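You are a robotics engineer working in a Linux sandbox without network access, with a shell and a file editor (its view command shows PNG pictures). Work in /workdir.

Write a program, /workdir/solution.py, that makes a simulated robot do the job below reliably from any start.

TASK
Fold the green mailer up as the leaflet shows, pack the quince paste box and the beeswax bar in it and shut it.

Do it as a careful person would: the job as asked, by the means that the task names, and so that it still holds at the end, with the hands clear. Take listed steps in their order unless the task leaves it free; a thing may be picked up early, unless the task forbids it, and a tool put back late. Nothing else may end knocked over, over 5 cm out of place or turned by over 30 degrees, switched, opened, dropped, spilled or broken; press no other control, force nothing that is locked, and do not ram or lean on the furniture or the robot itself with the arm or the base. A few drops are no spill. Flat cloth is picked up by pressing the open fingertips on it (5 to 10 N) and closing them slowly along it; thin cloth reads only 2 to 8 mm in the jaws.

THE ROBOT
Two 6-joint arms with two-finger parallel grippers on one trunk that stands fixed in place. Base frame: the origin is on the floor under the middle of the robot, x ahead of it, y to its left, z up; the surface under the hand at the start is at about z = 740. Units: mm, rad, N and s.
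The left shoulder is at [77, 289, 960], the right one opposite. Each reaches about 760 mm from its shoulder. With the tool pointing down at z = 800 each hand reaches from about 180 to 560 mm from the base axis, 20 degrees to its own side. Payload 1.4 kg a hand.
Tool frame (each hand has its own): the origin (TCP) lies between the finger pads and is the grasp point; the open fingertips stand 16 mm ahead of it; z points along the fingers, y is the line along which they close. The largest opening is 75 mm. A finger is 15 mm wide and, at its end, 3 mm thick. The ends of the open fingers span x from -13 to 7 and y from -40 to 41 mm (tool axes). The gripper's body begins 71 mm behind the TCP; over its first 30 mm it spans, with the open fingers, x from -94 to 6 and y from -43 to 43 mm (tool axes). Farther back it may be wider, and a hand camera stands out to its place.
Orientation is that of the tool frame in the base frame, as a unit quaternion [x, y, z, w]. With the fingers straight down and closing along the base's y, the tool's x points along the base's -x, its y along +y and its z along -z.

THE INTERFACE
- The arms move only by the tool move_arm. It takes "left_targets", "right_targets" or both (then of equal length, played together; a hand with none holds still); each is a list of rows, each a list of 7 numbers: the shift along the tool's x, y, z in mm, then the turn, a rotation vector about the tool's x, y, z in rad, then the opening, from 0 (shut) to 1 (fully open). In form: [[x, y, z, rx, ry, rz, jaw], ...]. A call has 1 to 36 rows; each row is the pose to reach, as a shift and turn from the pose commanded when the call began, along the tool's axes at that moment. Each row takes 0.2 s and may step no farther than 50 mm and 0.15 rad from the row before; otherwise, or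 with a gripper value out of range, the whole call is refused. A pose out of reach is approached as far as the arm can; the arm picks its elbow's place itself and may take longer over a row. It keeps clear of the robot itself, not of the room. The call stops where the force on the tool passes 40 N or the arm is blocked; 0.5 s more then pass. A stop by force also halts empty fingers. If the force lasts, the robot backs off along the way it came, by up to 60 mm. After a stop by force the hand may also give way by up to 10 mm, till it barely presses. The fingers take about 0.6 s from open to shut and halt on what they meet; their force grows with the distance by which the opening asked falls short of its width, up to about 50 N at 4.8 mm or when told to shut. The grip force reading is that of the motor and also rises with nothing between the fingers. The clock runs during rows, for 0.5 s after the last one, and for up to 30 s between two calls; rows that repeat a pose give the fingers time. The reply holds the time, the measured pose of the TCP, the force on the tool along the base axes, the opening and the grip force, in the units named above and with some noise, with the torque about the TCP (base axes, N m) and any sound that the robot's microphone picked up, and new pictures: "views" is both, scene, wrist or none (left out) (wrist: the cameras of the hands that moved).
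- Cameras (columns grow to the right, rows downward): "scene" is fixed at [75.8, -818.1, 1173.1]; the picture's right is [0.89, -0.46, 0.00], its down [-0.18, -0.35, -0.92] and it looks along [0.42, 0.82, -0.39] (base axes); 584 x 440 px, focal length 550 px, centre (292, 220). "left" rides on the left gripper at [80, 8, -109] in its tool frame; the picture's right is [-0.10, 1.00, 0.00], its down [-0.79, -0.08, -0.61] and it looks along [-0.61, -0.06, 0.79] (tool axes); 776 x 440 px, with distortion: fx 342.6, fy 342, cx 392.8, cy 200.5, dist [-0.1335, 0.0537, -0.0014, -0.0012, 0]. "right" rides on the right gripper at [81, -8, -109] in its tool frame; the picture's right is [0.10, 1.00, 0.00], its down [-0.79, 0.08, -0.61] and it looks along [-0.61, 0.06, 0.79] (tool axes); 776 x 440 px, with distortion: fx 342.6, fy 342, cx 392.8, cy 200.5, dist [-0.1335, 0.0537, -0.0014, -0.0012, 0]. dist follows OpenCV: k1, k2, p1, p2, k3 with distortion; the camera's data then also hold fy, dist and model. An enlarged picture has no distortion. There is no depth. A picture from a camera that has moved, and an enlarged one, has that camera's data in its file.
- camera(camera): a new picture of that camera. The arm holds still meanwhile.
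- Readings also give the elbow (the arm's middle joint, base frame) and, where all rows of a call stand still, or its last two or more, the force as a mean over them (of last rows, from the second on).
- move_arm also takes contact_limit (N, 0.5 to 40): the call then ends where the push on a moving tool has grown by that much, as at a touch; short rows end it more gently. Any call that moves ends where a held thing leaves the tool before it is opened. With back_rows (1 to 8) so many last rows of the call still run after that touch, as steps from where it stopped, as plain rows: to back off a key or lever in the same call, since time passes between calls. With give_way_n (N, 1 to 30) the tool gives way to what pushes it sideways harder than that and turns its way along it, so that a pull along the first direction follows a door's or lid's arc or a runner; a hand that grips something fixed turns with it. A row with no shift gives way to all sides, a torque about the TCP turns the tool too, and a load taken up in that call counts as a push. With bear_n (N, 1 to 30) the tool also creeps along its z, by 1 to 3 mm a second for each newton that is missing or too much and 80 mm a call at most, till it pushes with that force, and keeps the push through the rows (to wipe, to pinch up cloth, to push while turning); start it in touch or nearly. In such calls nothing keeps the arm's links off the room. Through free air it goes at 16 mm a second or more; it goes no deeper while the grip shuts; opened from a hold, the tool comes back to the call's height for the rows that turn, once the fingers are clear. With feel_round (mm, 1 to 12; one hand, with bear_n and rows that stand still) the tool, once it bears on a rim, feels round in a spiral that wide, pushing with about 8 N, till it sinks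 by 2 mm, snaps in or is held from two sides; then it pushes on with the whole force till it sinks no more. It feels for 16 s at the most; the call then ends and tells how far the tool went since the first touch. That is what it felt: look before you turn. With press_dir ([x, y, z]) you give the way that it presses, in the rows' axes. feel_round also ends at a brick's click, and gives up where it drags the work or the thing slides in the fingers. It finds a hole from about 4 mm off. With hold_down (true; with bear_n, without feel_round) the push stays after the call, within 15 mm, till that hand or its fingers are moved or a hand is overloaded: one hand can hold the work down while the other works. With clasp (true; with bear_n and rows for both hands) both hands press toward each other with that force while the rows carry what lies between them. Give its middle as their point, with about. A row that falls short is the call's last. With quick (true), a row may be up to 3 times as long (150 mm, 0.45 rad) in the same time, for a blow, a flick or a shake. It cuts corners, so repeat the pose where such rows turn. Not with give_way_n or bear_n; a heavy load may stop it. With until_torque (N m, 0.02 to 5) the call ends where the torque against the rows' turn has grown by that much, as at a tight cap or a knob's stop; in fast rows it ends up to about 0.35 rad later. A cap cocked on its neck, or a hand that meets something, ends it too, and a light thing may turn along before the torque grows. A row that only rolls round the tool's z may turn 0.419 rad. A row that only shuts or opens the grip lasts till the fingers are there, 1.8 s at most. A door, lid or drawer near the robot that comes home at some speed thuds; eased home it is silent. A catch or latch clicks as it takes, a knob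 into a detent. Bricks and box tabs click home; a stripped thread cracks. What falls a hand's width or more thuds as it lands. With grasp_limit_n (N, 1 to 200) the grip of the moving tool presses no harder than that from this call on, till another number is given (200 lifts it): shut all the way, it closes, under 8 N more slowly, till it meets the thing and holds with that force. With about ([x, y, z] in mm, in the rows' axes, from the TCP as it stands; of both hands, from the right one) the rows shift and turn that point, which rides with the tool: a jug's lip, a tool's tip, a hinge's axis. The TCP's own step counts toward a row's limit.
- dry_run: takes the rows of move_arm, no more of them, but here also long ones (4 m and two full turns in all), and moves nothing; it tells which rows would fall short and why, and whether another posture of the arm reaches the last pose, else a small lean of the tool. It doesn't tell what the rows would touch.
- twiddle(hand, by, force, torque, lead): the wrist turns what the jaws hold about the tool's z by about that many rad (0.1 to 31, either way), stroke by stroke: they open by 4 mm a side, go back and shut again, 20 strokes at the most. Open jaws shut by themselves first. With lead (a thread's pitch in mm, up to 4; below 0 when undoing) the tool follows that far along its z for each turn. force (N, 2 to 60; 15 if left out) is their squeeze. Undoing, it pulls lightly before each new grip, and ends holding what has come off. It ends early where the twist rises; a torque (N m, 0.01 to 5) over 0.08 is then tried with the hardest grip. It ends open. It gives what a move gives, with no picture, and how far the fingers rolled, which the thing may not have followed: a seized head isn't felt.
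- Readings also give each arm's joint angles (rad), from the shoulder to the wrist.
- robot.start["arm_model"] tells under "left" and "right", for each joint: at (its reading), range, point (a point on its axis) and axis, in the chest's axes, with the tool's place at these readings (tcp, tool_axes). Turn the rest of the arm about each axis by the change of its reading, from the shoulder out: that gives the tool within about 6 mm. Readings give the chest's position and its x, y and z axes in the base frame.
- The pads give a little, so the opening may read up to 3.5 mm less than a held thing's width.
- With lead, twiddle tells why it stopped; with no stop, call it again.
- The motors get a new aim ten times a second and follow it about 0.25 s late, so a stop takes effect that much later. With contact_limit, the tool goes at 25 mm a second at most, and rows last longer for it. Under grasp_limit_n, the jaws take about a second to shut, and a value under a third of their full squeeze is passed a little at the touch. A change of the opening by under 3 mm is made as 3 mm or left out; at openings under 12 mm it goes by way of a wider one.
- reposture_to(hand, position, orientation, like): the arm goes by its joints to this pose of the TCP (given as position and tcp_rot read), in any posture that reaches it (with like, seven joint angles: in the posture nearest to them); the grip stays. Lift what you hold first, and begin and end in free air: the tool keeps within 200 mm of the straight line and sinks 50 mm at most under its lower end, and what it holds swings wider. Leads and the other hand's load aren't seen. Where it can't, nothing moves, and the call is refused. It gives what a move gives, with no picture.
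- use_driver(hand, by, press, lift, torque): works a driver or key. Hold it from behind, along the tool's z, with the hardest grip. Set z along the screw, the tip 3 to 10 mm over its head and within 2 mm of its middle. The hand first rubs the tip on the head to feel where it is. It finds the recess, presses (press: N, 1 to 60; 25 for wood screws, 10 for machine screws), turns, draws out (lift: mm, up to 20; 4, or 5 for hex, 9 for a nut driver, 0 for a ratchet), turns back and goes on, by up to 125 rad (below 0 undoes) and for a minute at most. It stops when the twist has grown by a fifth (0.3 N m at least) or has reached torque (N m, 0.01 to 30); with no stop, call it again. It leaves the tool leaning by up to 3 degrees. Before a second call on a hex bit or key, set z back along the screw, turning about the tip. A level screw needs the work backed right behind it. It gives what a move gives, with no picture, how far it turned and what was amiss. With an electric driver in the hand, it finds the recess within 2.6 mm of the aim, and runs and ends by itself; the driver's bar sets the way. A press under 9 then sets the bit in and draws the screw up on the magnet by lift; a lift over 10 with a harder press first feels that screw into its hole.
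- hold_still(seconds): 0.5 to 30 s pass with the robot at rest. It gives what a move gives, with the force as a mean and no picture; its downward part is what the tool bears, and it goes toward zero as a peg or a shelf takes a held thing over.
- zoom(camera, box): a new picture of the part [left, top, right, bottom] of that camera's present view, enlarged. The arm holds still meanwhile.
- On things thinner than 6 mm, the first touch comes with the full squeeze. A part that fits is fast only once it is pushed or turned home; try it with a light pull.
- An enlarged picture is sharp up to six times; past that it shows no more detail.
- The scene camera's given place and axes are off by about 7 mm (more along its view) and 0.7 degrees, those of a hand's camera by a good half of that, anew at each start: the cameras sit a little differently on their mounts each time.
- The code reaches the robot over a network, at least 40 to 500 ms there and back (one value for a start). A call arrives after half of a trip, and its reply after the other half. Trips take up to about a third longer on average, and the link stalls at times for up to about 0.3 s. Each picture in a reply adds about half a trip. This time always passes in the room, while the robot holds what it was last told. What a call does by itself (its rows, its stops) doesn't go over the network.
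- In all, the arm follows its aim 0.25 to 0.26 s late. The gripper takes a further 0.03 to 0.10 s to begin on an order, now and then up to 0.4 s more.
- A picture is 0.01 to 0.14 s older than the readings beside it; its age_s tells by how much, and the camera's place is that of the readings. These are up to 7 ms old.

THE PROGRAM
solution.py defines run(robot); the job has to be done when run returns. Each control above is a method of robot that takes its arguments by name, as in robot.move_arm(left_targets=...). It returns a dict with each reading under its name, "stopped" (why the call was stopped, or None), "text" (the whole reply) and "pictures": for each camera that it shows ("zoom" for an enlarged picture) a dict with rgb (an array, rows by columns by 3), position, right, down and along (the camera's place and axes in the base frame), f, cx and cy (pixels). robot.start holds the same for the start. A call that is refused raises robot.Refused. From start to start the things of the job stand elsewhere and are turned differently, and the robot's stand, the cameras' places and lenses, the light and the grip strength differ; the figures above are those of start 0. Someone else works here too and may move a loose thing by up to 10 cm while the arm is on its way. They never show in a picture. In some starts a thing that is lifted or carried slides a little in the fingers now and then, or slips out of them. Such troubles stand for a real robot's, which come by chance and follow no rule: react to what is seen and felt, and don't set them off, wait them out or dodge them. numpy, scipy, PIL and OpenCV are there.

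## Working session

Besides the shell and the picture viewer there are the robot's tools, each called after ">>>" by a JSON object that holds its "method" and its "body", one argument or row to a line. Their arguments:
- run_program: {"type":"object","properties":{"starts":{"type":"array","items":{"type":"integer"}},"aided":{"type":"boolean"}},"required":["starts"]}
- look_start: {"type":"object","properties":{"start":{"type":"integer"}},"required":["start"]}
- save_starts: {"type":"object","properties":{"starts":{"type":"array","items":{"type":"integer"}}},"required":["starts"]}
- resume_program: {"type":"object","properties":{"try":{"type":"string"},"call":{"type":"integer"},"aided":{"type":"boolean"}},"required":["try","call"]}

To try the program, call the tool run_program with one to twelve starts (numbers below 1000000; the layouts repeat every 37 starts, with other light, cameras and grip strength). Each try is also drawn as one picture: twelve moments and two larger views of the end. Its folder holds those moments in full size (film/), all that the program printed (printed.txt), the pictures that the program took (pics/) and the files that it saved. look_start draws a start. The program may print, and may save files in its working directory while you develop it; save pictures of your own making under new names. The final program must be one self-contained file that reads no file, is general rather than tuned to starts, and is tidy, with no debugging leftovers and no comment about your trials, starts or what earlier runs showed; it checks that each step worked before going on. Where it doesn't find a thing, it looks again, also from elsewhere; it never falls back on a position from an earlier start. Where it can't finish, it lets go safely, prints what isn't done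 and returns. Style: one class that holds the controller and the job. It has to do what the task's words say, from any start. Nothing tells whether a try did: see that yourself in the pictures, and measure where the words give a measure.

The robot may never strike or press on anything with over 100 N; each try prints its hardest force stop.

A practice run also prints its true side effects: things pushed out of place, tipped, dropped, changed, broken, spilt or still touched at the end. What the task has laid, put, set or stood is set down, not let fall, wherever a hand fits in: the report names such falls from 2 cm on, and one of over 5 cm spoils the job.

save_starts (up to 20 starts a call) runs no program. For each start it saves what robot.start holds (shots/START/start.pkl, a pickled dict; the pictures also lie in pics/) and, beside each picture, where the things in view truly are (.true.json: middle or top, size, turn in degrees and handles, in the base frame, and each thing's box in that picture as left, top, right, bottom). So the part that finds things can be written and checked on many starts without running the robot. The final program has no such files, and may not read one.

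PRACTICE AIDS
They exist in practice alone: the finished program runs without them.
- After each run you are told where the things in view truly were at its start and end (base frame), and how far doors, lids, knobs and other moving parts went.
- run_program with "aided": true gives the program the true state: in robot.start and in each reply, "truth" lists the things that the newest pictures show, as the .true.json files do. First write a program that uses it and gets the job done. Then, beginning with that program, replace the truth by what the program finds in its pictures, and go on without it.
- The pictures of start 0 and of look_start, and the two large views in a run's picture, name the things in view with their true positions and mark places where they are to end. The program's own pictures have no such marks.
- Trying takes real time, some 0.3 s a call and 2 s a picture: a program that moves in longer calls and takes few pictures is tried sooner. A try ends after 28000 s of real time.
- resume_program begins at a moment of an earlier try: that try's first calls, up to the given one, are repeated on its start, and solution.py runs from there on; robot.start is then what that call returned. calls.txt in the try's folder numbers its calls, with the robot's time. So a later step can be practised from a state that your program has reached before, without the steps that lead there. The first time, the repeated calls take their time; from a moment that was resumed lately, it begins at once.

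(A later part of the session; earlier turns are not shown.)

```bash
        Gives the views, and whether the mailer lay well enough under both hands."""
        for attempt in range(3):
            self.spread_out(315, 0, 140, 200, 0, -12)
            shots = [self.snap(hand) for hand in HANDS]
            self.put(search_blank(shots))
            middle = np.clip(self.spot(0, 60)[1], -100, 100)
            for x, *posture in ((400, 115, 125, 8, 8), (400, 130, 105, 48, 12), (425, 105, 135, 15, 26)):
                self.spread_out(x, middle, *posture)
                shots += [self.snap(hand) for hand in HANDS]
            fingers, mailer = self.fit_arms(shots)
            if mailer > 0.45:
                return [self.true_view(view) for view in shots], fingers > 0.65 and mailer > 0.6
        raise RuntimeError("the flat mailer cannot be made out")

    # ------------------------------------------------------------ the goods

    def find_good(self, name, views=()):
        """A good's place and yaw: from these views, else from new ones along the table, else from the scene camera."""
        seen = spot_good(views, name)
        for x, apart, tilt in ((320, 330, -12), (380, 450, 0), (335, 220, 0), (300, 420, -20)):
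            if not seen:
                self.spread_out(x, 0, apart, 190, 0, tilt)
                seen = spot_good([self.view(hand) for hand in HANDS], name)
        seen = seen or spot_good([sight(self.robot.camera(camera="scene")["pictures"]["scene"])], name)
        if not seen:
            raise RuntimeError(f"the {name} is nowhere to be seen")
        return seen[1:]

    @staticmethod
    def easiest_grip(hand, point, yaw, tilts):
        """The easiest grip across a good: its ease, the fingertips' place, the tool and the way the tool heads."""
        grips = []
        for ahead in (spin(Z, yaw)[:, 0], -spin(Z, yaw)[:, 0]):
            for tilt in tilts:
                for lean in (0, 7, -7):
                    tool = spin(ahead, lean) @ tilted(ahead, tilt)
                    grip = point + Z * (4 + 7 * sin(abs(tilt)) + 24 * sin(abs(lean))) - ahead * tilt / 4.5
                    room = min(slack(hand, tip_at(grip + Z * z, tool)[0], tool) for z in (0, 45))
                    grips.append((min(room, 0.3) - abs(lean) / 50 - abs(tilt - 15) / 500, grip, tool, ahead))
        return max(grips, key=lambda grip: grip[0])

    def draw_in(self, hand, point, name):
        """Press on a good that lies too far out to be gripped, and slide it nearer."""
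        out = unit((point - (60, 300 * SIDE[hand], 0)) * (1, 1, 0))
        self.land(hand, point + Z * (GOODS[name][2] + 4), tilted(out, 36), height=90)
        self.shift(hand, -out * 150, step=15, bear_n=5)
        self.unload(hand)

    def holds(self, hand, name):
        return abs(self.opening(hand) - GOODS[name][1] - 1) < 7

    def take(self, name, point, yaw, tilts):
        """Grip a good across its width and lift it a little; gives the hand, and the good's middle and heading before."""
        for attempt in range(8):
            hand = HANDS[int(point[1] < 0)]
            ease, grip, tool, ahead = self.easiest_grip(hand, point, yaw, tilts)
            seen = None
            if ease < -0.12:
                self.draw_in(hand, point, name)
            else:
                self.travel({hand: tip_at(grip + Z * 50, tool, OPEN)}, 110)
                seen = spot_good([self.view(hand)], name)
            if not seen:
                point, yaw = self.find_good(name)
                continue
            shift, turn = seen[1] - point, wrap(2 * (seen[2] - yaw)) / 2
            misfit, point, yaw = seen
            if misfit > 10 + 2 * attempt or np.linalg.norm(shift) > 25 or abs(turn) > 15:
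                continue
            self.trace(hand, [(grip + shift + Z * z, spin(Z, turn) @ tool, OPEN) for z in (32, 0)])
            self.move({hand: [(None, None, 0)]}, grasp_limit_n=20)
            self.shift(hand, Z * 16)
            if self.holds(hand, name):
                return hand, point, spin(Z, turn) @ ahead
            self.move({hand: [(self.aim[hand][0] - Z * 12,)] + [(None, None, OPEN)] * 3}, grasp_limit_n=200)
            self.withdraw(hand, 60)
        raise RuntimeError(f"the {name} cannot be gripped")

    def set_down(self, hand, name):
        """Lower a good till it stands, open the fingers and lift them; tells whether the good was still in them."""
        held = self.holds(hand, name)
        if held:
            self.stay([hand], 5, bear_n=3)
        self.move({hand: [(self.pose(hand)[0], None, GOODS[name][1] + 14)]}, grasp_limit_n=200)
        self.move({hand: [(self.aim[hand][0] + Z * 25,), (self.aim[hand][0] + Z * 70 - X * 15,)]})
        self.sync(hand)
        return held

    def park(self, name, views):
        """Put a good out of the mailer's way, pointing away from the robot."""
        for attempt in range(4):
            hand, point, ahead = self.take(name, *self.find_good(name, views), (0, 10, 20, 30, 40, -10))
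            taken = any(place[1] * SIDE[hand] > 0 for place, _ in self.parked.values())
            goal = np.array([self.home[0] + 70 - 110 * taken, 460 * SIDE[hand], TABLE])
            turn = spin(Z, -np.degrees(np.arctan2(ahead[1], ahead[0])))
            position, tool = self.aim[hand]
            position = goal + turn @ (position - point)
            self.move({hand: [(position + Z * 2, turn @ tool), (position - Z * 10,)]}, step=30)
            if self.set_down(hand, name):
                self.parked[name] = goal, 0.0
                return
            views = ()
        raise RuntimeError(f"the {name} keeps slipping")

    # ------------------------------------------------------------ placing the mailer

    def drag_way(self):
        """Places (middle, rotation) on the flat mailer's way home, which keep it from sweeping farther out."""
        def farthest(middle, yaw):
            return middle[0] + ((OUTLINE - (0, 55)) @ spin(Z, yaw)[0, :2]).max()

        start, goal = self.spot(0, 55), np.r_[self.home[:2], TABLE] + spin(Z, self.home[2]) @ (0, 55, 0)
        turn = wrap(self.home[2] - self.place[2])
        limit = max(farthest(start, self.place[2]), farthest(goal, self.home[2])) + 5
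        part = min(1.25, 55 / max(abs(turn), 1))
        way = []
        for t in np.linspace(0, part, 1 + int(max(abs(turn) * part / 5, np.linalg.norm(goal - start) * part / 15, 2))):
            middle, yaw = start + (goal - start) * t, self.place[2] + turn * t
            way.append((middle - X * max(0, farthest(middle, yaw) - limit - 60 * max(0, t - 1)), spin(Z, yaw)))
        return way

    def drag(self):
        """Slide the flat mailer homeward with both hands pressing on it, far apart and within their reach."""
        def inside(points):
            return np.array([cv2.pointPolygonTest(OUTLINE.astype("f"), (u, v), True) for u, v, _ in points])

        way = self.drag_way()
        grid = np.array([(u, v, CARD) for u in range(-210, 211, 15) for v in range(-100, 281, 15)
                         if not (70 < abs(u) < 112 and abs(v) < 60 or abs(u) > 80 and 45 < abs(v) < 77)], float)
        tracks = np.array([middle + (grid - (0, 55, 0)) @ rotation.T for middle, rotation in way])
        slid = grid + 0.3 * (tracks[-1] - tracks[0]) @ way[len(way) // 2][1]
        tracks = tracks[:, (inside(grid) > 20) & (inside(slid) > 12)]
        too_near = np.maximum(0, np.clip(way[0][0][0] - 50, 325, 365) - tracks[..., 0].min(0))
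        cost = [np.maximum(0, np.hypot(tracks[..., 0] - 60, tracks[..., 1] - 300 * SIDE[hand]).max(0) - 500) + 2 * too_near
                for hand in HANDS]
        gap = (tracks[:, :, None, 1] - tracks[:, None, :, 1]).min(0)
        total = cost[0][:, None] + cost[1] + np.maximum(0, 170 - gap) - 0.1 * np.minimum(gap, 260)
        paths = {hand: tracks[:, i] + Z * 4 for hand, i in zip(HANDS, np.unravel_index(total.argmin(), total.shape))}
        tool = tilted(X, 10)
        self.travel({hand: tip_at(path[0] + Z * 30, tool) for hand, path in paths.items()}, 70)
        self.move({hand: [tip_at(path[0], tool)] for hand, path in paths.items()})
        self.stay(HANDS, 5, bear_n=8)
        for hand, path in paths.items():
            path[:, 2] = self.tip(hand, aimed=True)[2]
            paths[hand] = [*path[1:], path[-1] + unit(path[-1] - path[-2]) * (32, 20, 0)]
        self.move({hand: [tip_at(point, tool) for point in path] for hand, path in paths.items()}, bear_n=8)
        self.unload(*HANDS)

    def lay_out(self):
        """Bring the flat mailer home, with its lid to one side."""
        for attempt in range(8):
            self.spread_out(318 + 25 * (attempt % 2), np.clip(self.spot(0, 60)[1], -60, 60), 135, 195, 0, -11)
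            views = [self.view(hand) for hand in HANDS]
            self.put(search_blank(views))
            if self.recognise(views):
                if self.at_home():
                    return
                self.drag()
        raise RuntimeError("the flat mailer cannot be slid into reach")

    def prepare(self):
        views, sure = self.calibrate()
        self.home = np.array([np.clip(self.spot(0, 60)[0], 365, 420), 0, 180 * (abs(self.place[2]) > 90)])
        for name in GOODS:
            self.park(name, views)
        self.lay_out()
        if not sure:
            self.calibrate()

    def lid_hand_first(self):
        """The hand on the lid's side of the mailer, and the other one."""
        return HANDS if self.V[1] > 0 else HANDS[::-1]

    def swing_home(self):
        """Pinch the front wall and carry the mailer home, just clear of the table."""
        hand, other = self.lid_hand_first()
        u, over_lid = -30 * SIDE[hand], 280 if abs(self.V[1]) > 0.4 else 120
        self.rest(other, height=over_lid - 20)
        self.travel({hand: tip_at(self.spot(u, -61, 85), tilted(self.U * SIDE[hand], 25), 50)}, over_lid)
        before = self.centre
        self.look([hand, other])
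        if np.linalg.norm(self.centre - before) < 20:
            self.trace(hand, [(self.spot(u, -61, z), tilted(self.U * SIDE[hand], 10), 50) for z in (70, 36)])
            self.move({hand: [(None, None, 0)]})
        if 1 < self.opening(hand) < 6:
            by, turn = np.r_[self.home[:2], TABLE] - self.centre, wrap(self.home[2] - self.place[2])
            held, tool = self.tip(hand) - self.centre, self.pose(hand)[1]
            self.trace(hand, [(self.centre + by * t * t - X * 15 * sin(180 * t) + spin(Z, turn * t) @ held + Z * 3 * (t < 1),
                               spin(Z, turn * t) @ tool, 0) for t in (0.05, 0.3, 0.55, 0.8, 0.98, 1)], step=25)
            self.put(self.home)
        self.move({hand: [(None, None, 50)]})
        self.withdraw(hand, 60)

    def bring_home(self):
        for attempt in range(5):
            if self.at_home():
                return
            self.swing_home()
            self.survey()
        raise RuntimeError("the mailer cannot be turned to face the robot")

    def face_robot(self):
        self.home = np.array([np.clip(self.centre[0] + 15, 410, 425), 0, -90])
        self.bring_home()

    def side_pose(self, s):
        """A pose from which a hand sees its side of the mailer."""
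        return tip_at(self.spot(205 * s, -50, 100), leaning(-s * self.U, 32, 0))

    def side_look(self, s, *doubted):
        hand = HANDS[s > 0]
        self.move({hand: [self.side_pose(s)] * 3})
        self.sync(hand)
        return self.look([hand], *doubted)

    def steady(self, s, force, u=52.0, floor=CARD):
        """Have the hand of the other side press down inside the mailer; gives the free hand and that holder."""
        worker, holder = HANDS[::-s]
        for attempt in range(3):
            tool = leaning(s * self.U, 8, 19)
            self.travel({holder: tip_at(self.spot(-u * s, -18, 90), tool), worker: self.side_pose(s)}, 110)
            if self.look([worker, holder]) and self.at_home(1.8):
                self.land(holder, self.spot(-u * s, -14, floor), leaning(s * self.U, 8, 19), height=40)
                self.lean_on(holder, force)
                return worker, holder
            self.survey()
            self.bring_home()
        raise RuntimeError("the mailer does not stay in reach")

    # ------------------------------------------------------------ front and back walls

    def pry(self, hand, edge, toward, preload, path, height=60.0):
        """Push a fingertip against the edge of a flat flap and lift the flap by friction, along (ahead, up) points."""
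        self.land(hand, edge - toward * 11, leaning(toward, 10, 0), 60, toward, height=height)
        start = self.tip(hand, toward, aimed=True)
        push = [tip_at(start + toward * (11 + preload) * t, leaning(toward, 10 + preload / 3.6 * t, 0), 60, toward)
                for t in np.linspace(0.1, 1, 10) ** 1.5]
        self.move({hand: push}, step=7, bear_n=3)
        start = self.aim[hand][0]
        self.move({hand: [(start + toward * ahead + Z * (up + 5),) for ahead, up in path]}, step=5)
        self.move({hand: [(self.pose(hand)[0] - toward * (25 + path[-1][0]),)]}, step=20)
        self.sync(hand)

    def scoop(self, hand, by):
        """Slide a fingertip along the table, under an edge that stands a little off it, and raise it."""
        self.shift(hand, by, step=3, bear_n=2)
        self.shift(hand, Z * 11)

    def push_front(self, u, hand, holder):
        """Get under the front wall and push it far over, as card springs back."""
        self.land(hand, self.spot(u, -137), leaning(self.V, 32, 0), 38, self.V, height=30)
        floor = self.local(self.tip(hand, self.V))[2]
        self.scoop(hand, self.V * 42)
        path = []
        for a, jaw in zip((14, 30, 48, 68, 90, 110, 126, 138, 146, 149), [38] * 9 + [0]):
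            r, lean = np.interp(a, (14, 42, 72), (60, 56, 47)), np.interp(a, (14, 42, 90, 146), (36, 45, 30, 40))
            point = self.spot(u, -59 - r * cos(a) - 2 * sin(a), floor + r * sin(a) - 4 * min(0, cos(a)))
            path.append((point, leaning(self.V, lean, a / 20), jaw))
        self.trace(hand, path, holder, self.V, step=12)

    def fold_front(self):
        """Fold the front wall over, and leave one hand on it."""
        holder, hand = self.lid_hand_first()
        u, ears = -28 * np.sign(self.U[0]), [("front ear", s) for s in (1, -1)]
        for attempt in range(5):
            self.travel({holder: tip_at(self.spot(u, 27, 70), leaning(-self.V, 20, 12)),
                         hand: tip_at(self.spot(u, -150, 80), leaning(self.V, 10, 0), 60, self.V)}, 90)
            if not (self.look([hand, holder], "front") and self.at_home(1.8)):
                self.lay_out()
                continue
            self.land(holder, self.spot(u, 27, CARD), leaning(-self.V, 20, 12), height=40)
            self.lean_on(holder, 28)
            if self.angles["front"] < 10:
                self.pry(hand, self.spot(u, -124), self.V, 66 + 3 * attempt, [(0, 0), (0, 24), (3, 30)])
                self.angles["front"] = 6
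                self.look([hand], "front")
            self.push_front(u, hand, holder)
            self.withdraw(holder, 70)
            self.angles.update(dict.fromkeys(ears, -35), front=149)
            if self.look([holder], "front", *ears) and self.angles["front"] > 130:
                self.shift(hand, -Z * np.clip(0.8 * (150 - self.angles["front"]), 0, 10))
                return
            self.withdraw(hand, 100)
            self.angles = {}
        raise RuntimeError("the front wall does not come up")

    def get_under_back(self, u, hand, holder):
        """Lift the lid by its far edge, slide down its outside and get under the back wall; tells whether it lifted."""
        self.pry(hand, self.spot(u, 297), -self.V, 42, [(0, 0), (0, 45), (12, 90), (42, 133)], height=90)
        self.angles["lid"] = 10
        if not self.look([hand], "lid", "tuck") or self.height_of("tuck", u, 297) < 10:
            return False
        tool = leaning(-self.V, 48, 5)
        self.move({hand: [tip_at(self.spot(u, v, z), tool) for v, z in ((335, 90), (325, 14))]})
        self.sync(hand)
        self.trace(hand, [(self.spot(u, v, z), tool, 0) for v, z in (
            (318, 9), (275, 9), (262, 60), (215, 118), (172, 128), (152, 70), (141, 25), (136, 7))], holder)
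        self.stay([hand], 3, bear_n=2.5)
        self.scoop(hand, -self.V * 27)
        return True

    def fold_back(self):
        """Fold the back wall over while the other hand holds the front wall down, then let both spring up."""
        hand, holder = self.lid_hand_first()
        u, most = self.local(self.tip(holder))[0], 154
        for attempt in range(5):
            if self.angles.get("back", 0) < 30 and not self.get_under_back(u, hand, holder):
                continue
            arc = [(self.spot(u, 59 + 52 * cos(a) + 4.5 * sin(a), 1.5 + 52 * sin(a) - 3 * cos(a)),
                    leaning(-self.V, np.interp(a, (60, 146), (48, 38)), 5), 0)
                   for a in (20, 40, 62, 85, 105, 122, 135, 146, most, most)]
            self.trace(hand, arc, holder)
            self.wait(14)
            away = [tip_at(self.spot(u, v, z), arc[0][1]) for v, z in ((130, 45), (200, 70), (200, 70))]
            self.move({hand: [tip_at(*point) for point in arc[6:1:-1]] + away}, step=17)
            self.sync(hand)
            self.angles.update({("back ear", s): -20 for s in (1, -1)}, back=88, lid=-4, tuck=0)
            if self.look([hand, holder], "back") and self.angles["back"] > 84 - attempt:
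                break
            most += 3 * (self.angles["back"] > 70)
        else:
            raise RuntimeError("the back wall does not stay up")
        self.withdraw(holder, 110)
        self.angles.update({("front ear", s): -22 for s in (1, -1)}, front=90)
        if self.look([holder, hand], "front") and self.angles["front"] < 70:
            raise RuntimeError("the front wall does not stay up")

    # ------------------------------------------------------------ ears

    def fold_ear(self, s, end, hand, holder):
        """Sweep an ear of the back (end 1) or front (end -1) wall round, nearly flat against that wall."""
        inward, path = -s * self.U, []
        for a in (-58, -20, 20, 60, 95, 125, 145, 152 + 4 * end):
            if end < 0:
                swing = np.interp(a, (-20, 70, 150), (-55, 0, 5))
                tool = leaning(inward, np.interp(a, (0, 90), (25, 33)), np.interp(a, (20, 90, 150), (0, 12, 5)))
            else:
                swing = np.interp(a, (-20, 60, 135), (0, -40, -68))
                tool = leaning(inward, np.interp(a, (30, 100), (50, 44)), 0)
            r = np.interp(a, (-55, 0), (48, 36))
            path.append((self.spot(s * (95 + r * cos(a)), end * (61 - r * sin(a)), 22), spin(Z, s * swing) @ tool, 0))
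        around = [tip_at(self.spot(190 * s, v, z), path[0][1]) for v, z in ((0, 55), (108 * end, 40))]
        self.move({hand: around + [tip_at(*path[0])]})
        self.trace(hand, path[1:], holder, limit=22)
        self.wait(2)
        out = tip_at(self.spot(175 * s, 10 * end, 45), path[2][1])
        self.move({hand: [tip_at(*point) for point in path[-3:2:-1]] + [out]}, step=25)
        self.angles[EARS[end], s] = 88

    def fold_ears(self):
        for s in (1, -1):
            hand, holder = self.steady(s, 24)
            for attempt in range(3):
                for end, ear in EARS.items():
                    if self.angles[ear, s] < 55:
                        self.fold_ear(s, end, hand, holder)
                self.side_look(s, *((ear, s) for ear in EARS.values()))
                if all(self.angles[ear, s] >= 55 for ear in EARS.values()):
                    break
            else:
                raise RuntimeError("an ear does not stay in")
            if s > 0:
                self.withdraw(holder, 85)

    def stand_up(self, s, end, hand, holder):
        """Pinch an ear and swing its wall upright, till the ear stands on the base."""
        tool, grip = leaning(-s * self.U, 5, 20), self.spot(96 * s, 38 * end, 42)
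        self.travel({hand: tip_at(grip + Z * 45, tool, 40)}, 90)
        self.trace(hand, [(grip + Z * z, tool, 40) for z in (35, 0)], holder)
        self.move({hand: [(None, None, 0)]}, grasp_limit_n=15)
        start = self.tip(hand, aimed=True)
        if self.opening(hand) > 1:
            self.move({hand: [tip_at(start - self.V * end * 20 * t, spin(self.U, 16 * end * t) @ tool)
                              for t in (0.2, 0.4, 0.6, 0.8, 1, 1, 1, 1)]}, bear_n=7)
        self.move({hand: [(self.pose(hand)[0], None, 40)] * 2}, grasp_limit_n=200)
        self.withdraw(hand, 55)

    def square_walls(self, s, hand, holder, least):
        """Stand up the walls that lean out to under this angle: their ears would be in the side wall's way."""
        for limit in (least, 85, 83):
            walls = [(end, wall) for end, wall in ((-1, "front"), (1, "back")) if self.angles[wall] < limit]
            for end, wall in walls:
                self.stand_up(s, end, hand, holder)
                self.angles[wall] = 88
            if walls:
                self.side_look(s)

    # ------------------------------------------------------------ side walls

    def raise_side(self, s, hand, holder):
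        """Lift a side flap and lay the fingers across its top; tells whether they rest on it."""
        inward = -s * self.U
        if self.height_of(("inner", s), 232 * s, 0) < 7:
            self.pry(hand, self.spot(232 * s, -14), inward, 40, [(0, 0), (2, 30), (12, 55), (26, 75)])
            self.angles["outer", s] = 8
            self.look([hand], ("outer", s), ("inner", s))
        self.land(hand, self.spot(246 * s, -14), leaning(inward, 45, 0), force=2.5, height=70)
        self.scoop(hand, inward * 36)
        path = [(self.spot(s * (98 + 105 * cos(a)), -14, 1 + 105 * sin(a)), leaning(inward, 45, a / 6), 0)
                for a in (15, 35, 55, 75)]
        path += [(self.spot(s * u, -12, z), leaning(inward, lean, 18), 0)
                 for u, z, lean in ((102, 100, 56), (90, 93, 66), (85, 84, 72), (85, 76, 72))]
        self.trace(hand, path, holder, limit=20)
        self.stay([hand], 4, bear_n=5)
        return self.local(self.tip(hand))[2] > 67

    def leave_ridge(self, s, hand):
        self.stay([hand], 8, bear_n=3)
        away = tip_at(self.spot(180 * s, -10, 135), leaning(-s * self.U, 42, 12))
        self.move({hand: [(self.pose(hand)[0] + Z * 60,), away]})
        self.sync(hand)

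    def crease_rim(self, s, hand, holder):
        """Press on the side wall's top while the other hand bends the inner wall down: the narrow rim takes the bend."""
        self.lean_on(hand, 22, -Z)
        path = [(self.spot(s * (92 - 48 * cos(a) - 2 * sin(a)), -8, 69 - 48 * sin(a) + 2 * cos(a)),
                 leaning(s * self.U, 30, 24), 0) for a in (-10, 20, 40, 55)]
        self.unload(holder, rise=85)
        self.move({holder: [tip_at(self.spot(u * s, -8, 112), path[0][1]) for u in (-10, 42)]})
        self.trace(holder, path, limit=15)
        self.wait(3)
        tool = leaning(s * self.U, 8, 19)
        self.move({holder: [tip_at(*path[2]), tip_at(self.spot(-10 * s, -12, 45), tool),
                            tip_at(self.spot(-54 * s, -14, 8), tool)]})
        self.stay([holder], 5, bear_n=4)
        self.lean_on(holder, 18)
        self.leave_ridge(s, hand)
        self.angles.update({("outer", s): 52, ("rim", s): 55, ("inner", s): 25})
        self.side_look(s, ("outer", s), ("inner", s))

    def roll_side(self, s, hand, holder):
        """Gather the side wall between the open fingers, pinch it shut and press its tabs down into their slots."""
        inward = -s * self.U
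        path = [(self.spot(s * u, -10, z), leaning(inward, lean, tilt), jaw) for u, z, lean, tilt, jaw in (
            (170, 80, 42, 12, 62), (133, 78, 42, 12, 62), (105, 85, 42, 12, 62), (76, 83, 42, 12, 62), (59, 76, 42, 12, 62),
            (53, 66, 42, 12, 62), (58, 47, 28, 15, 50), (67, 30, 14, 18, 38), (76, 22, 3, 18, 28))]
        self.move({hand: [tip_at(path[0][0] + Z * z, *path[0][1:], -inward) for z in (45, 0)]})
        self.trace(hand, path[1:], holder, -inward, limit=16, step=15)
        tool = leaning(inward, -7, 18)
        self.move({hand: [tip_at(self.spot(93 * s, -10, 20), tool, 22)]
                   + [tip_at(self.spot(97 * s, -10, z), tool) for z in (20, 21, 22, 22, 22)]})
        self.stay([hand], 4, grasp_limit_n=6)
        self.move({hand: [(self.pose(hand)[0], None, jaw) for jaw in (13, 16, 20, 30, 40)]}, grasp_limit_n=200)
        self.withdraw(hand, 70)
        self.move({hand: [tip_at(self.spot(u * s, -10, z), leaning(inward, 66, 18)) for u, z in ((100, 100), (85, 78))]})
        for force in (5, 12, 20):
            self.stay([hand], 5, bear_n=force, hold_down=True)
        self.leave_ridge(s, hand)

    def fold_side(self, s, hand, holder):
        """Raise a side wall and roll its inner wall over, till the tabs click and the wall stays."""
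        flap = [(name, s) for name in ("outer", "rim", "inner")]
        for attempt in range(4):
            if not self.raise_side(s, hand, holder):
                self.leave_ridge(s, hand)
                self.side_look(s, flap[0], flap[2])
                continue
            self.crease_rim(s, hand, holder)
            clicks = self.clicks
            for roll in range(2):
                self.roll_side(s, hand, holder)
                self.angles.update(zip(flap, (90, 93, 86)))
                self.side_look(s, flap[0])
                if self.clicks > clicks and self.angles[flap[0]] > 75:
                    self.angles[flap[0]] = 90
                    self.withdraw(holder, 85)
                    return
        raise RuntimeError("the tabs of a side wall do not lock")

    def fold_sides(self):
        self.square_walls(-1, *HANDS, 90)
        self.fold_side(-1, *HANDS)
        self.fold_side(1, *self.steady(1, 26))

    # ------------------------------------------------------------ packing

    def contains(self, name, views):
        """Whether these views show a good's colour inside the mailer."""
        for view in views:
            for pixels in patches(view, name):
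                u, v, _ = self.local(np.insert(cast(view, pixels, CARD + GOODS[name][2]), 2, 0, axis=1)).T
                if ((np.abs(u) < 88) & (np.abs(v) < 57)).sum() > 200:
                    return True
        return False

    def pack(self, name, u):
        """Set a good down in the mailer, at this distance from its middle."""
        point, yaw = self.parked[name]
        for attempt in range(4):
            hand, *_ = self.take(name, point, yaw, (27,))
            s, tool = -SIDE[hand], leaning(self.U, 0, 27)
            self.move({hand: [tip_at(self.spot(190 * s, -10, z), tool) for z in (22, 90)]}, step=30)
            if self.holds(hand, name):
                self.recognise([self.view(h) for h in HANDS])
                tool = leaning(self.U, 0, 27)
                self.trace(hand, [(self.spot(u, -6, 92), tool, 0)], step=25)
            if self.holds(hand, name):
                seen = spot_good([self.view(hand)], name, self.local(self.tip(hand))[2] - 7)
                offset = (seen[1] - self.tip(hand)) @ self.V if seen and seen[0] < 12 else 6
                self.trace(hand, [(self.spot(u, 3 - offset, z), tool, 0) for z in (85, 55, 17)], step=25)
            self.set_down(hand, name)
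            self.move({hand: [tip_at(self.spot(u, -35, 100), leaning(self.U, 0, 12), OPEN)] * 2})
            packed = self.contains(name, [self.view(hand)])
            self.rest(hand)
            if packed:
                return
            point, yaw = self.find_good(name)
        raise RuntimeError(f"the {name} does not get into the mailer")

    def pack_goods(self):
        self.survey()
        self.bring_home()
        for name, u in zip(GOODS, (-30, 30)):
            self.pack(name, u)

    # ------------------------------------------------------------ the lid

    def on_lid(self, lid, u, along, inside):
        """A point by the lid's angle, its distance along the lid from the hinge, and its distance off the inner face."""
        return self.spot(u, 59 - along * sin(lid) - inside * cos(lid), 66.5 + along * cos(lid) - inside * sin(lid))

    def on_tuck(self, lid, tuck, u, reach):
        """A point on the tuck flap's outside."""
        return self.on_lid(lid, u, 114.5 + reach * cos(tuck) + 2.2 * sin(tuck), reach * sin(tuck) - 2.2 * cos(tuck))

    def wing_tool(self, s, lid):
        up = Z * cos(lid) - self.V * sin(lid)
        return frame(-s * self.U * cos(35) - up * sin(35), up)

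    def clamp(self, s, lid, jaw=12.5):
        """Fingers round the lid and a wing that is folded back on it; the opening sets how far it will spring back."""
        return self.on_lid(lid, 56 * s, 74, max(1.5, jaw / 2 - 1.5)), self.wing_tool(s, lid), jaw

    def fold_wing(self, s, holder):
        """Sweep a wing round against the lid and keep both between the fingers."""
        hand = HANDS[s > 0]
        for attempt in range(3):
            tool = self.wing_tool(s, 2)
            path = [(self.on_lid(2, s * (87 + 38 * cos(a) + 2 * sin(a)), 72, 38 * sin(a) - 4 * cos(a)), tool, jaw)
                    for a, jaw in ((-50, 0), (-15, 0), (15, 15), (42, 38), (70, 48), (100, 48), (125, 44), (145, 36))]
            self.travel({hand: tip_at(self.on_lid(2, 190 * s, 85, -36 - 8 * attempt), tool)}, 160)
            self.trace(hand, path, holder, self.V, limit=20)
            self.move({hand: [tip_at(*self.clamp(s, 0, 0))] * 4})
            if self.opening(hand) > 4.6:
                self.move({hand: [tip_at(*self.clamp(s, 0))] * 2})
                self.angles["wing", s] = 160
                return
            self.leave_wing(s, 0)
            self.side_look(s, ("wing", s))
        raise RuntimeError("a wing of the lid does not fold")

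    def leave_wing(self, s, lid):
        hand = HANDS[s > 0]
        self.move({hand: [(self.pose(hand)[0], None, 20)] * 3})
        self.sync(hand)
        self.trace(hand, [(self.on_lid(lid, u * s, 80, inside), self.wing_tool(s, lid), jaw)
                          for u, inside, jaw in ((62, 24, 34), (85, 36, 46), (150, 36, 46))], None, self.V, limit=10)
        self.sync(hand)
        self.angles["wing", s] *= 0.6

    def fold_wings(self):
        self.steady(-1, 15, 30, CARD + GOODS["beeswax bar"][2])
        self.angles.update({("wing", s): 0 for s in (1, -1)})
        self.fold_wing(-1, "right")
        self.lean_on("left", 6, -Z)
        self.withdraw("right", 100)
        self.side_look(1)
        self.fold_wing(1, "left")
        self.leave_wing(-1, 0)

    def crease_tuck(self):
        """Bend the tuck flap while the right hand still holds the lid."""
        self.trace("right", [self.clamp(1, lid) for lid in (10, 22)], limit=10)
        self.stay(["right"], 5, bear_n=6)
        self.angles["lid"] = 22
        for attempt in range(3):
            self.side_look(-1, "lid", "tuck")
            if self.angles["tuck"] > 35:
                self.trace("right", [self.clamp(1, 12)], limit=10)
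                self.leave_wing(1, 12)
                self.angles["lid"] = 5
                return
            path = []
            for tuck in (-35, 0, 30, 55, 78, 95, 108, 108):
                tool = leaning(self.U, 22, np.interp(tuck, (48, 133), (12, 40)))
                path.append((self.on_tuck(22, tuck, -20, 46) + tool[:, 0] * 7 * np.clip((tuck - 78) / 20, -1, 1), tool, 0))
            self.travel({"left": tip_at(*path[0])}, 270)
            self.trace("left", path[1:], "right", limit=22)
            self.move({"left": [tip_at(*path[3]), tip_at(path[2][0] + Z * 30, path[2][1]),
                                tip_at(path[2][0] + Z * 30 - self.U * 150, path[2][1])]})
            self.angles["tuck"] = 50
        raise RuntimeError("the tuck flap does not take a crease")

    def astride(self, tilt):
        """A tool whose fingers stand before and behind the lid's front edge."""
        return spin(self.U, tilt) @ tilted(self.U, 25)

    def tuck_in(self):
        """With the right hand on a side wall, curl the tuck flap back, lead it down behind the front wall and press."""
        self.move({"right": [tip_at(self.spot(u, -5, z), leaning(-self.U, 66, 18)) for u, z in ((170, 105), (105, 90), (93, 76))]})
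        self.stay(["right"], 4, bear_n=5)
        self.lean_on("right", 18, -Z)
        self.side_look(-1, "lid", "tuck")
        lid, tuck = self.angles["lid"], self.angles["tuck"]
        steps = [(lid, tuck - 22, 14 - lid / 5, 75)]
        steps += [step for step in ((8, 55, 10, 75), (26, 60, 5, 75), (40, 70, 3, 75)) if step[0] >= min(lid, 40)]
        steps += [(44, 88, 3, 68), (45, 102, 6, 60), (45, 110, 9, 54), (45, 110, 9, 54)]
        path = [(self.on_tuck(lid, tuck, 10, 40), self.astride(tilt), jaw) for lid, tuck, tilt, jaw in steps]
        self.travel({"left": tip_at(path[0][0] + Z * 15, *path[0][1:], self.V)}, self.height_of("tuck", 0, 297) + 40)
        self.trace("left", path[:-4], "right", self.V, limit=22)
        self.trace("left", path[-4:], "right", self.V, limit=32)
        for v, z, tilt, facing, limit in ((-47, 95, 13, 1, 14), (-50, 82, 15, 1, 16), (-52, 72, 16, 1, 16),
                                          (-8, 87, 8, -1, 5), (-28, 89, 0, -1, 8)):
            self.trace("left", [(self.spot(10, v, z), self.astride(tilt), 54)], "right", facing * self.V, limit, 12)
        self.stay(["right"], 8, bear_n=3)
        position = self.pose("right")[0]
        self.move({"right": [(position + Z * 12,), (position + Z * 50 + self.U * 90,)]})
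        self.sync("right")
        self.stay(["left"], 10, bear_n=8)

    def shut(self):
        """Shut the lid, hold it till its crease has set, and see that it stays."""
        for attempt in range(5):
            if self.angles["lid"] < 68:
                self.tuck_in()
            else:
                self.land("left", self.spot(0, -32, self.height_of("lid", 0, 215) + 5), tilted(self.U, 15), height=130)
            self.stay(["left"], 10, bear_n=16)
            self.wait(12 + 4 * attempt)
            self.unload("left")
            self.wait(6)
            self.angles.update(lid=90, tuck=88)
            self.survey("lid", "tuck")
            if self.angles["lid"] + self.angles["back"] > 175:
                return
            self.bring_home()
        raise RuntimeError("the lid does not stay shut")

    # ------------------------------------------------------------ the job

    def let_go(self):
        """Open the fingers of both hands a little and take the hands clear."""
        for hand in HANDS:
            self.sync(hand)
            self.move({hand: [(None, None, min(OPEN, self.opening(hand) + 15))] * 2}, grasp_limit_n=200)
            self.withdraw(hand, 90)
        self.rest(*HANDS, height=200)

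    def steps(self):
        return [("clear a place for the mailer", self.prepare), ("fold the front wall", self.fold_front),
                ("fold the back wall", self.fold_back), ("turn the mailer", self.face_robot),
                ("fold the ears", self.fold_ears), ("fold the side walls", self.fold_sides),
                ("pack the goods", self.pack_goods), ("fold the wings", self.fold_wings),
                ("crease the tuck flap", self.crease_tuck), ("shut the lid", self.shut)]

    def work(self, steps):
        for number, (_, step) in enumerate(steps):
            try:
                step()
            except (RuntimeError, self.robot.Refused) as trouble:
                self.let_go()
                print(f"Stopped, as {trouble}. Not done: {', '.join(what for what, _ in steps[number:])}.")
                return
        self.rest(*HANDS)
        print("The mailer is folded, packed and shut.")


def run(robot):
    packer = Packer(robot)
    packer.work(packer.steps())
EOF
cat > dev/watch.py <<'EOF'
import sys,os,time,pickle,traceback,numpy as np
sys.path.insert(0,'/workdir')
import job
from job import *
np.set_printoptions(precision=1,suppress=True,linewidth=170)
I=lambda x: np.round(x).astype(int).tolist()
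N={'front wall':'front','back wall':'back','lid':'lid','tuck flap':'tuck'}
for w,sg in (('left',-1),('right',1)):
    for a,b in (('front ear','front ear'),('back ear','back ear'),('lid wing','wing'),('outer wall','outer'),('wall top','rim'),('inner wall','inner')): N[w+' '+a]=(b,sg)
def nm(n): return n if isinstance(n,str) else 'LR'[n[1]>0]+{'front ear':'fe','back ear':'be','wing':'w','outer':'o','rim':'r','inner':'i'}[n[0]]
KEEP='flaws mount aim jaw pressing anchor clicks place home centre axes U V angles parked gauge'.split()
class Watch(Packer):
    gauge=(0,np.zeros(3)); count=0; scene=None; rescue=True; last={}; quiet=False
    def __init__(s,robot,resume=None):
        sys.stdout=open('log.txt','w',buffering=1); s.truth={}; s.calls=0
        class R:
            Refused=robot.Refused
            def __getattr__(_,k):
                f=getattr(robot,k)
                if not callable(f): return f
                def g(**kw):
                    s.calls+=1
                    try: r=f(**kw)
                    except robot.Refused as e: print('  !! REFUSED',str(e)[:200]); raise
                    s.absorb(r)
                    if k=='move_arm':
                        ex=[l[:150] for l in r['text'].split('\n') if l and not l.startswith(('left_','right_','time','chest','left joints allow','right joints allow','stops so far')) and 'changed by as much' not in l]
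                        if ex: print('  !!',s.calls,r['time'],ex)
                    return r
                return g
        r=R(); st=robot.start; s.absorb(st)
        if resume:
            d=pickle.load(open(f'/workdir/runs/{resume[0]}/at{resume[1]}.pkl','rb')); s.calls=resume[1]
            r.start={**r.hold_still(seconds=0.5)}
        super().__init__(r)
        if resume: s.__dict__.update(d)
        s.scene=s.scene or st.get('pictures',{}).get('scene')
    def absorb(s,r):
        for t in r.get('truth',[]) or []: s.truth[t['name'].replace('green mailer ','')]=t
    def mark(s,tag):
        print(f'==== {tag} call {s.calls} t {s.state["time"]} {time.strftime("%H:%M:%S")}')
        pickle.dump({**{k:getattr(s,k) for k in KEEP},'scene':s.scene and {k:v for k,v in s.scene.items() if k!='rgb'}},open(f'at{s.calls}.pkl','wb'))
    def mine(s,t): return np.r_[(spin(Z,s.gauge[0])@np.array(t['centre'])+s.gauge[1])[:2],t['yaw']+s.gauge[0]]
    def true_angles(s): return {N[k]:t['now'] for k,t in s.truth.items() if k in N}
    def fit_arms(s,shots):
        r=super().fit_arms(shots); print('calib',np.round(r,2).tolist(),s.mount,s.flaws,s.place)
        if s.truth:
            t=s.truth['green mailer']; d=wrap(s.place[2]-t['yaw']); s.gauge=(d,s.centre-spin(Z,d)@np.array(t['centre'])); print('gauge',s.gauge)
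        return r
    def snap(s,h):
        v=super().snap(h); v['raw']={k:x for k,x in v.items() if k not in('green','excess','wood')}; return v
    def changes(s):
        a=s.true_angles(); d={nm(k):round(v) for k,v in a.items() if abs(v-s.last.get(k,0))>=1.5}; s.last={**s.last,**{k:v for k,v in a.items() if nm(k) in d}}
        return ' '.join(f'{k}={v}' for k,v in d.items())
    def recognise(s,views,*doubted):
        before=s.place,dict(s.angles); fits=[]; f0=job.fit_mailer
        job.fit_mailer=lambda *a: fits.append(f0(*a)) or fits[-1]
        ok=super().recognise(views,*doubted); job.fit_mailer=f0; s.count+=1
        d=dict(views=[v['raw'] for v in views],flaws=s.flaws,mount=s.mount,before=before,doubted=doubted,after=(s.place,dict(s.angles)),tag=sys._getframe(2).f_code.co_name)
        line=f"  look{s.count:02d} {'+'.join(v['hand'][0] for v in views)} {[round(float(f[0]),2) for f in fits]} {I(s.place)}"
        if s.truth:
            T,A=s.mine(s.truth['green mailer']),s.true_angles(); d.update(truth=T,angles=A); e=s.place-T; e[2]=wrap(e[2])
            line+=f' err {I(e)} '+' '.join(f"{nm(k)}={s.angles.get(k,0):.0f}({A.get(k,0):.0f})" for k in fits[0][2])+' | '+s.changes()
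            if s.rescue and (np.linalg.norm(e[:2])>12 or abs(e[2])>5 or not ok):
                line+='  ** RESCUED'; s.put(T); s.angles.update({k:A.get(k,0) for k in fits[0][2]}); ok=True
        else: line+=' '+' '.join(f"{nm(k)}={s.angles.get(k,0):.0f}" for k in fits[0][2])
        print(line); pickle.dump(d,open('look%02d.pkl'%s.count,'wb'))
        return ok
    def zoom(s,tag='',size=520,P=None):
        if s.centre is None or not s.truth: return
        c=s.scene; P=s.spot(0,20,70) if P is None else P
        d=np.array(P)-c['position']; z=d@c['along']; u=c['cx']+c['f']*(d@c['right'])/z; v=c['cy']+c['f']*(d@c['down'])/z
        w=min(c['f']*size/z/2,291); h=w*440/584; u=np.clip(u,w,584-w); v=np.clip(v,h,440-h)
        s.robot.zoom(camera='scene',box=[int(u-w),int(v-h),int(u+w),int(v+h)])
        t=s.truth['green mailer']; e=s.place-s.mine(t); e[2]=wrap(e[2])
        print(f"  #{s.calls} {tag} off {I(e)} tilt {t['tilt']}",s.changes())
    def show(s,tag,h,facing=None):
        if s.centre is None: return
        a=s.local(s.tip(h,facing,True)); m=s.local(s.tip(h,facing))
        print(' ',tag,h[0],I(m),'lag',I(a-m),'F',I(np.array(s.state[h+'_contact_force'])@s.axes),'open',s.opening(h))
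    def trace(s,hand,path,holder=None,facing=None,*a,**k):
        for p in path:
            super().trace(hand,[p],holder,facing,*a,**k)
            drift=(s.tip(holder)-s.anchor[holder])*(1,1,0) if holder else 0
            m=s.local(s.tip(hand,facing)); F=lambda h:I(np.array(s.state[h+'_contact_force'])@s.axes)
            print('    at',I(m),'err',I(m-s.local(p[0]+drift)),'lag',I(s.local(s.tip(hand,facing,True))-m),'F',F(hand),*(('holder',I(s.local(s.tip(holder))),F(holder)) if holder else ()))
        if s.ZOOM_TRACE & {sys._getframe(1).f_code.co_name}: s.zoom('traced')
    ZOOM_TRACE={'push_front','fold_back','get_under_back','crease_rim','roll_side','fold_wing','crease_tuck','tuck_in'}
    def move(s,ways,*a,**k):
        r=super().move(ways,*a,**k); who=sys._getframe(1).f_code.co_name
        if who in('stay','shift'): who=sys._getframe(2).f_code.co_name
        for h,w in ways.items():
            if 'bear_n' in k and who!='lean_on' and who!='land' or len(w[-1])>2 and w[-1][2]==0 and 0.9<s.opening(h)<60 and who not in('travel','trace'): s.show(who,h)
        return r
    def lean_on(s,h,*a):
        super().lean_on(h,*a); s.show('lean',h)
    def take(s,name,*a):
        r=super().take(name,*a); print('  took',name,r[0],r[1],'truth',s.mine(s.truth[name]) if name in s.truth else '',s.opening(r[0])); return r
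    def contains(s,name,views):
        r=super().contains(name,views); t=s.truth.get(name)
        print('  contains',r,*((s.local(np.r_[s.mine(t)[:2],t['centre'][2]]),t['tilt'],t['yaw']) if t else ())); return r
def _wrap(name,zoom):
    def f(s,*a,**k):
        s.mark(name+' '+' '.join(str(x) for x in a if isinstance(x,(int,str))))
        r=getattr(Packer,name)(s,*a,**k)
        if zoom: s.zoom(name)
        return r
    setattr(Watch,name,f)
for n in 'prepare park lay_out drag fold_front fold_back face_robot swing_home fold_ears steady fold_ear stand_up fold_sides fold_side crease_rim roll_side pack_goods pack fold_wings crease_tuck shut draw_in'.split(): _wrap(n,False)
for n in 'raise_side fold_wing tuck_in'.split(): _wrap(n,True)
def go(robot,resume=None,first=None,last=None):
    j=Watch(robot,resume); steps=j.steps(); names=[getattr(f,'__name__') for _,f in Packer.steps(Packer.__new__(Packer))]
    j.work(steps[names.index(first) if first else 0:names.index(last)+1 if last else None]); j.zoom('end')
    return j
EOF
cat > solution.py <<'EOF'
import sys
sys.path.insert(0,'/workdir/dev')
from watch import *
def run(robot): go(robot)
EOF
python3 -c "import job" && python3 -m pyflakes job.py 2>/dev/null; head -30 runs/063_start2/calls.txt | cut -c1-150
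```

```text
1 1.5 s move_arm
2 2.4 s move_arm
3 2.6 s camera
4 2.9 s camera
5 5.6 s move_arm
6 6.5 s move_arm
7 6.7 s camera
8 7.0 s camera
9 9.8 s move_arm
10 10.8 s move_arm
11 10.9 s camera
12 11.2 s camera
13 13.9 s move_arm
14 14.8 s move_arm
15 15.0 s camera
16 15.3 s camera
17 22.4 s move_arm
18 22.6 s camera
19 23.6 s move_arm
20 24.8 s move_arm
21 27.4 s move_arm
22 28.3 s move_arm
23 30.9 s move_arm
24 32.5 s move_arm
25 34.0 s move_arm
26 35.0 s move_arm
27 38.4 s move_arm
28 38.6 s camera
29 39.8 s move_arm
30 41.0 s move_arm
```

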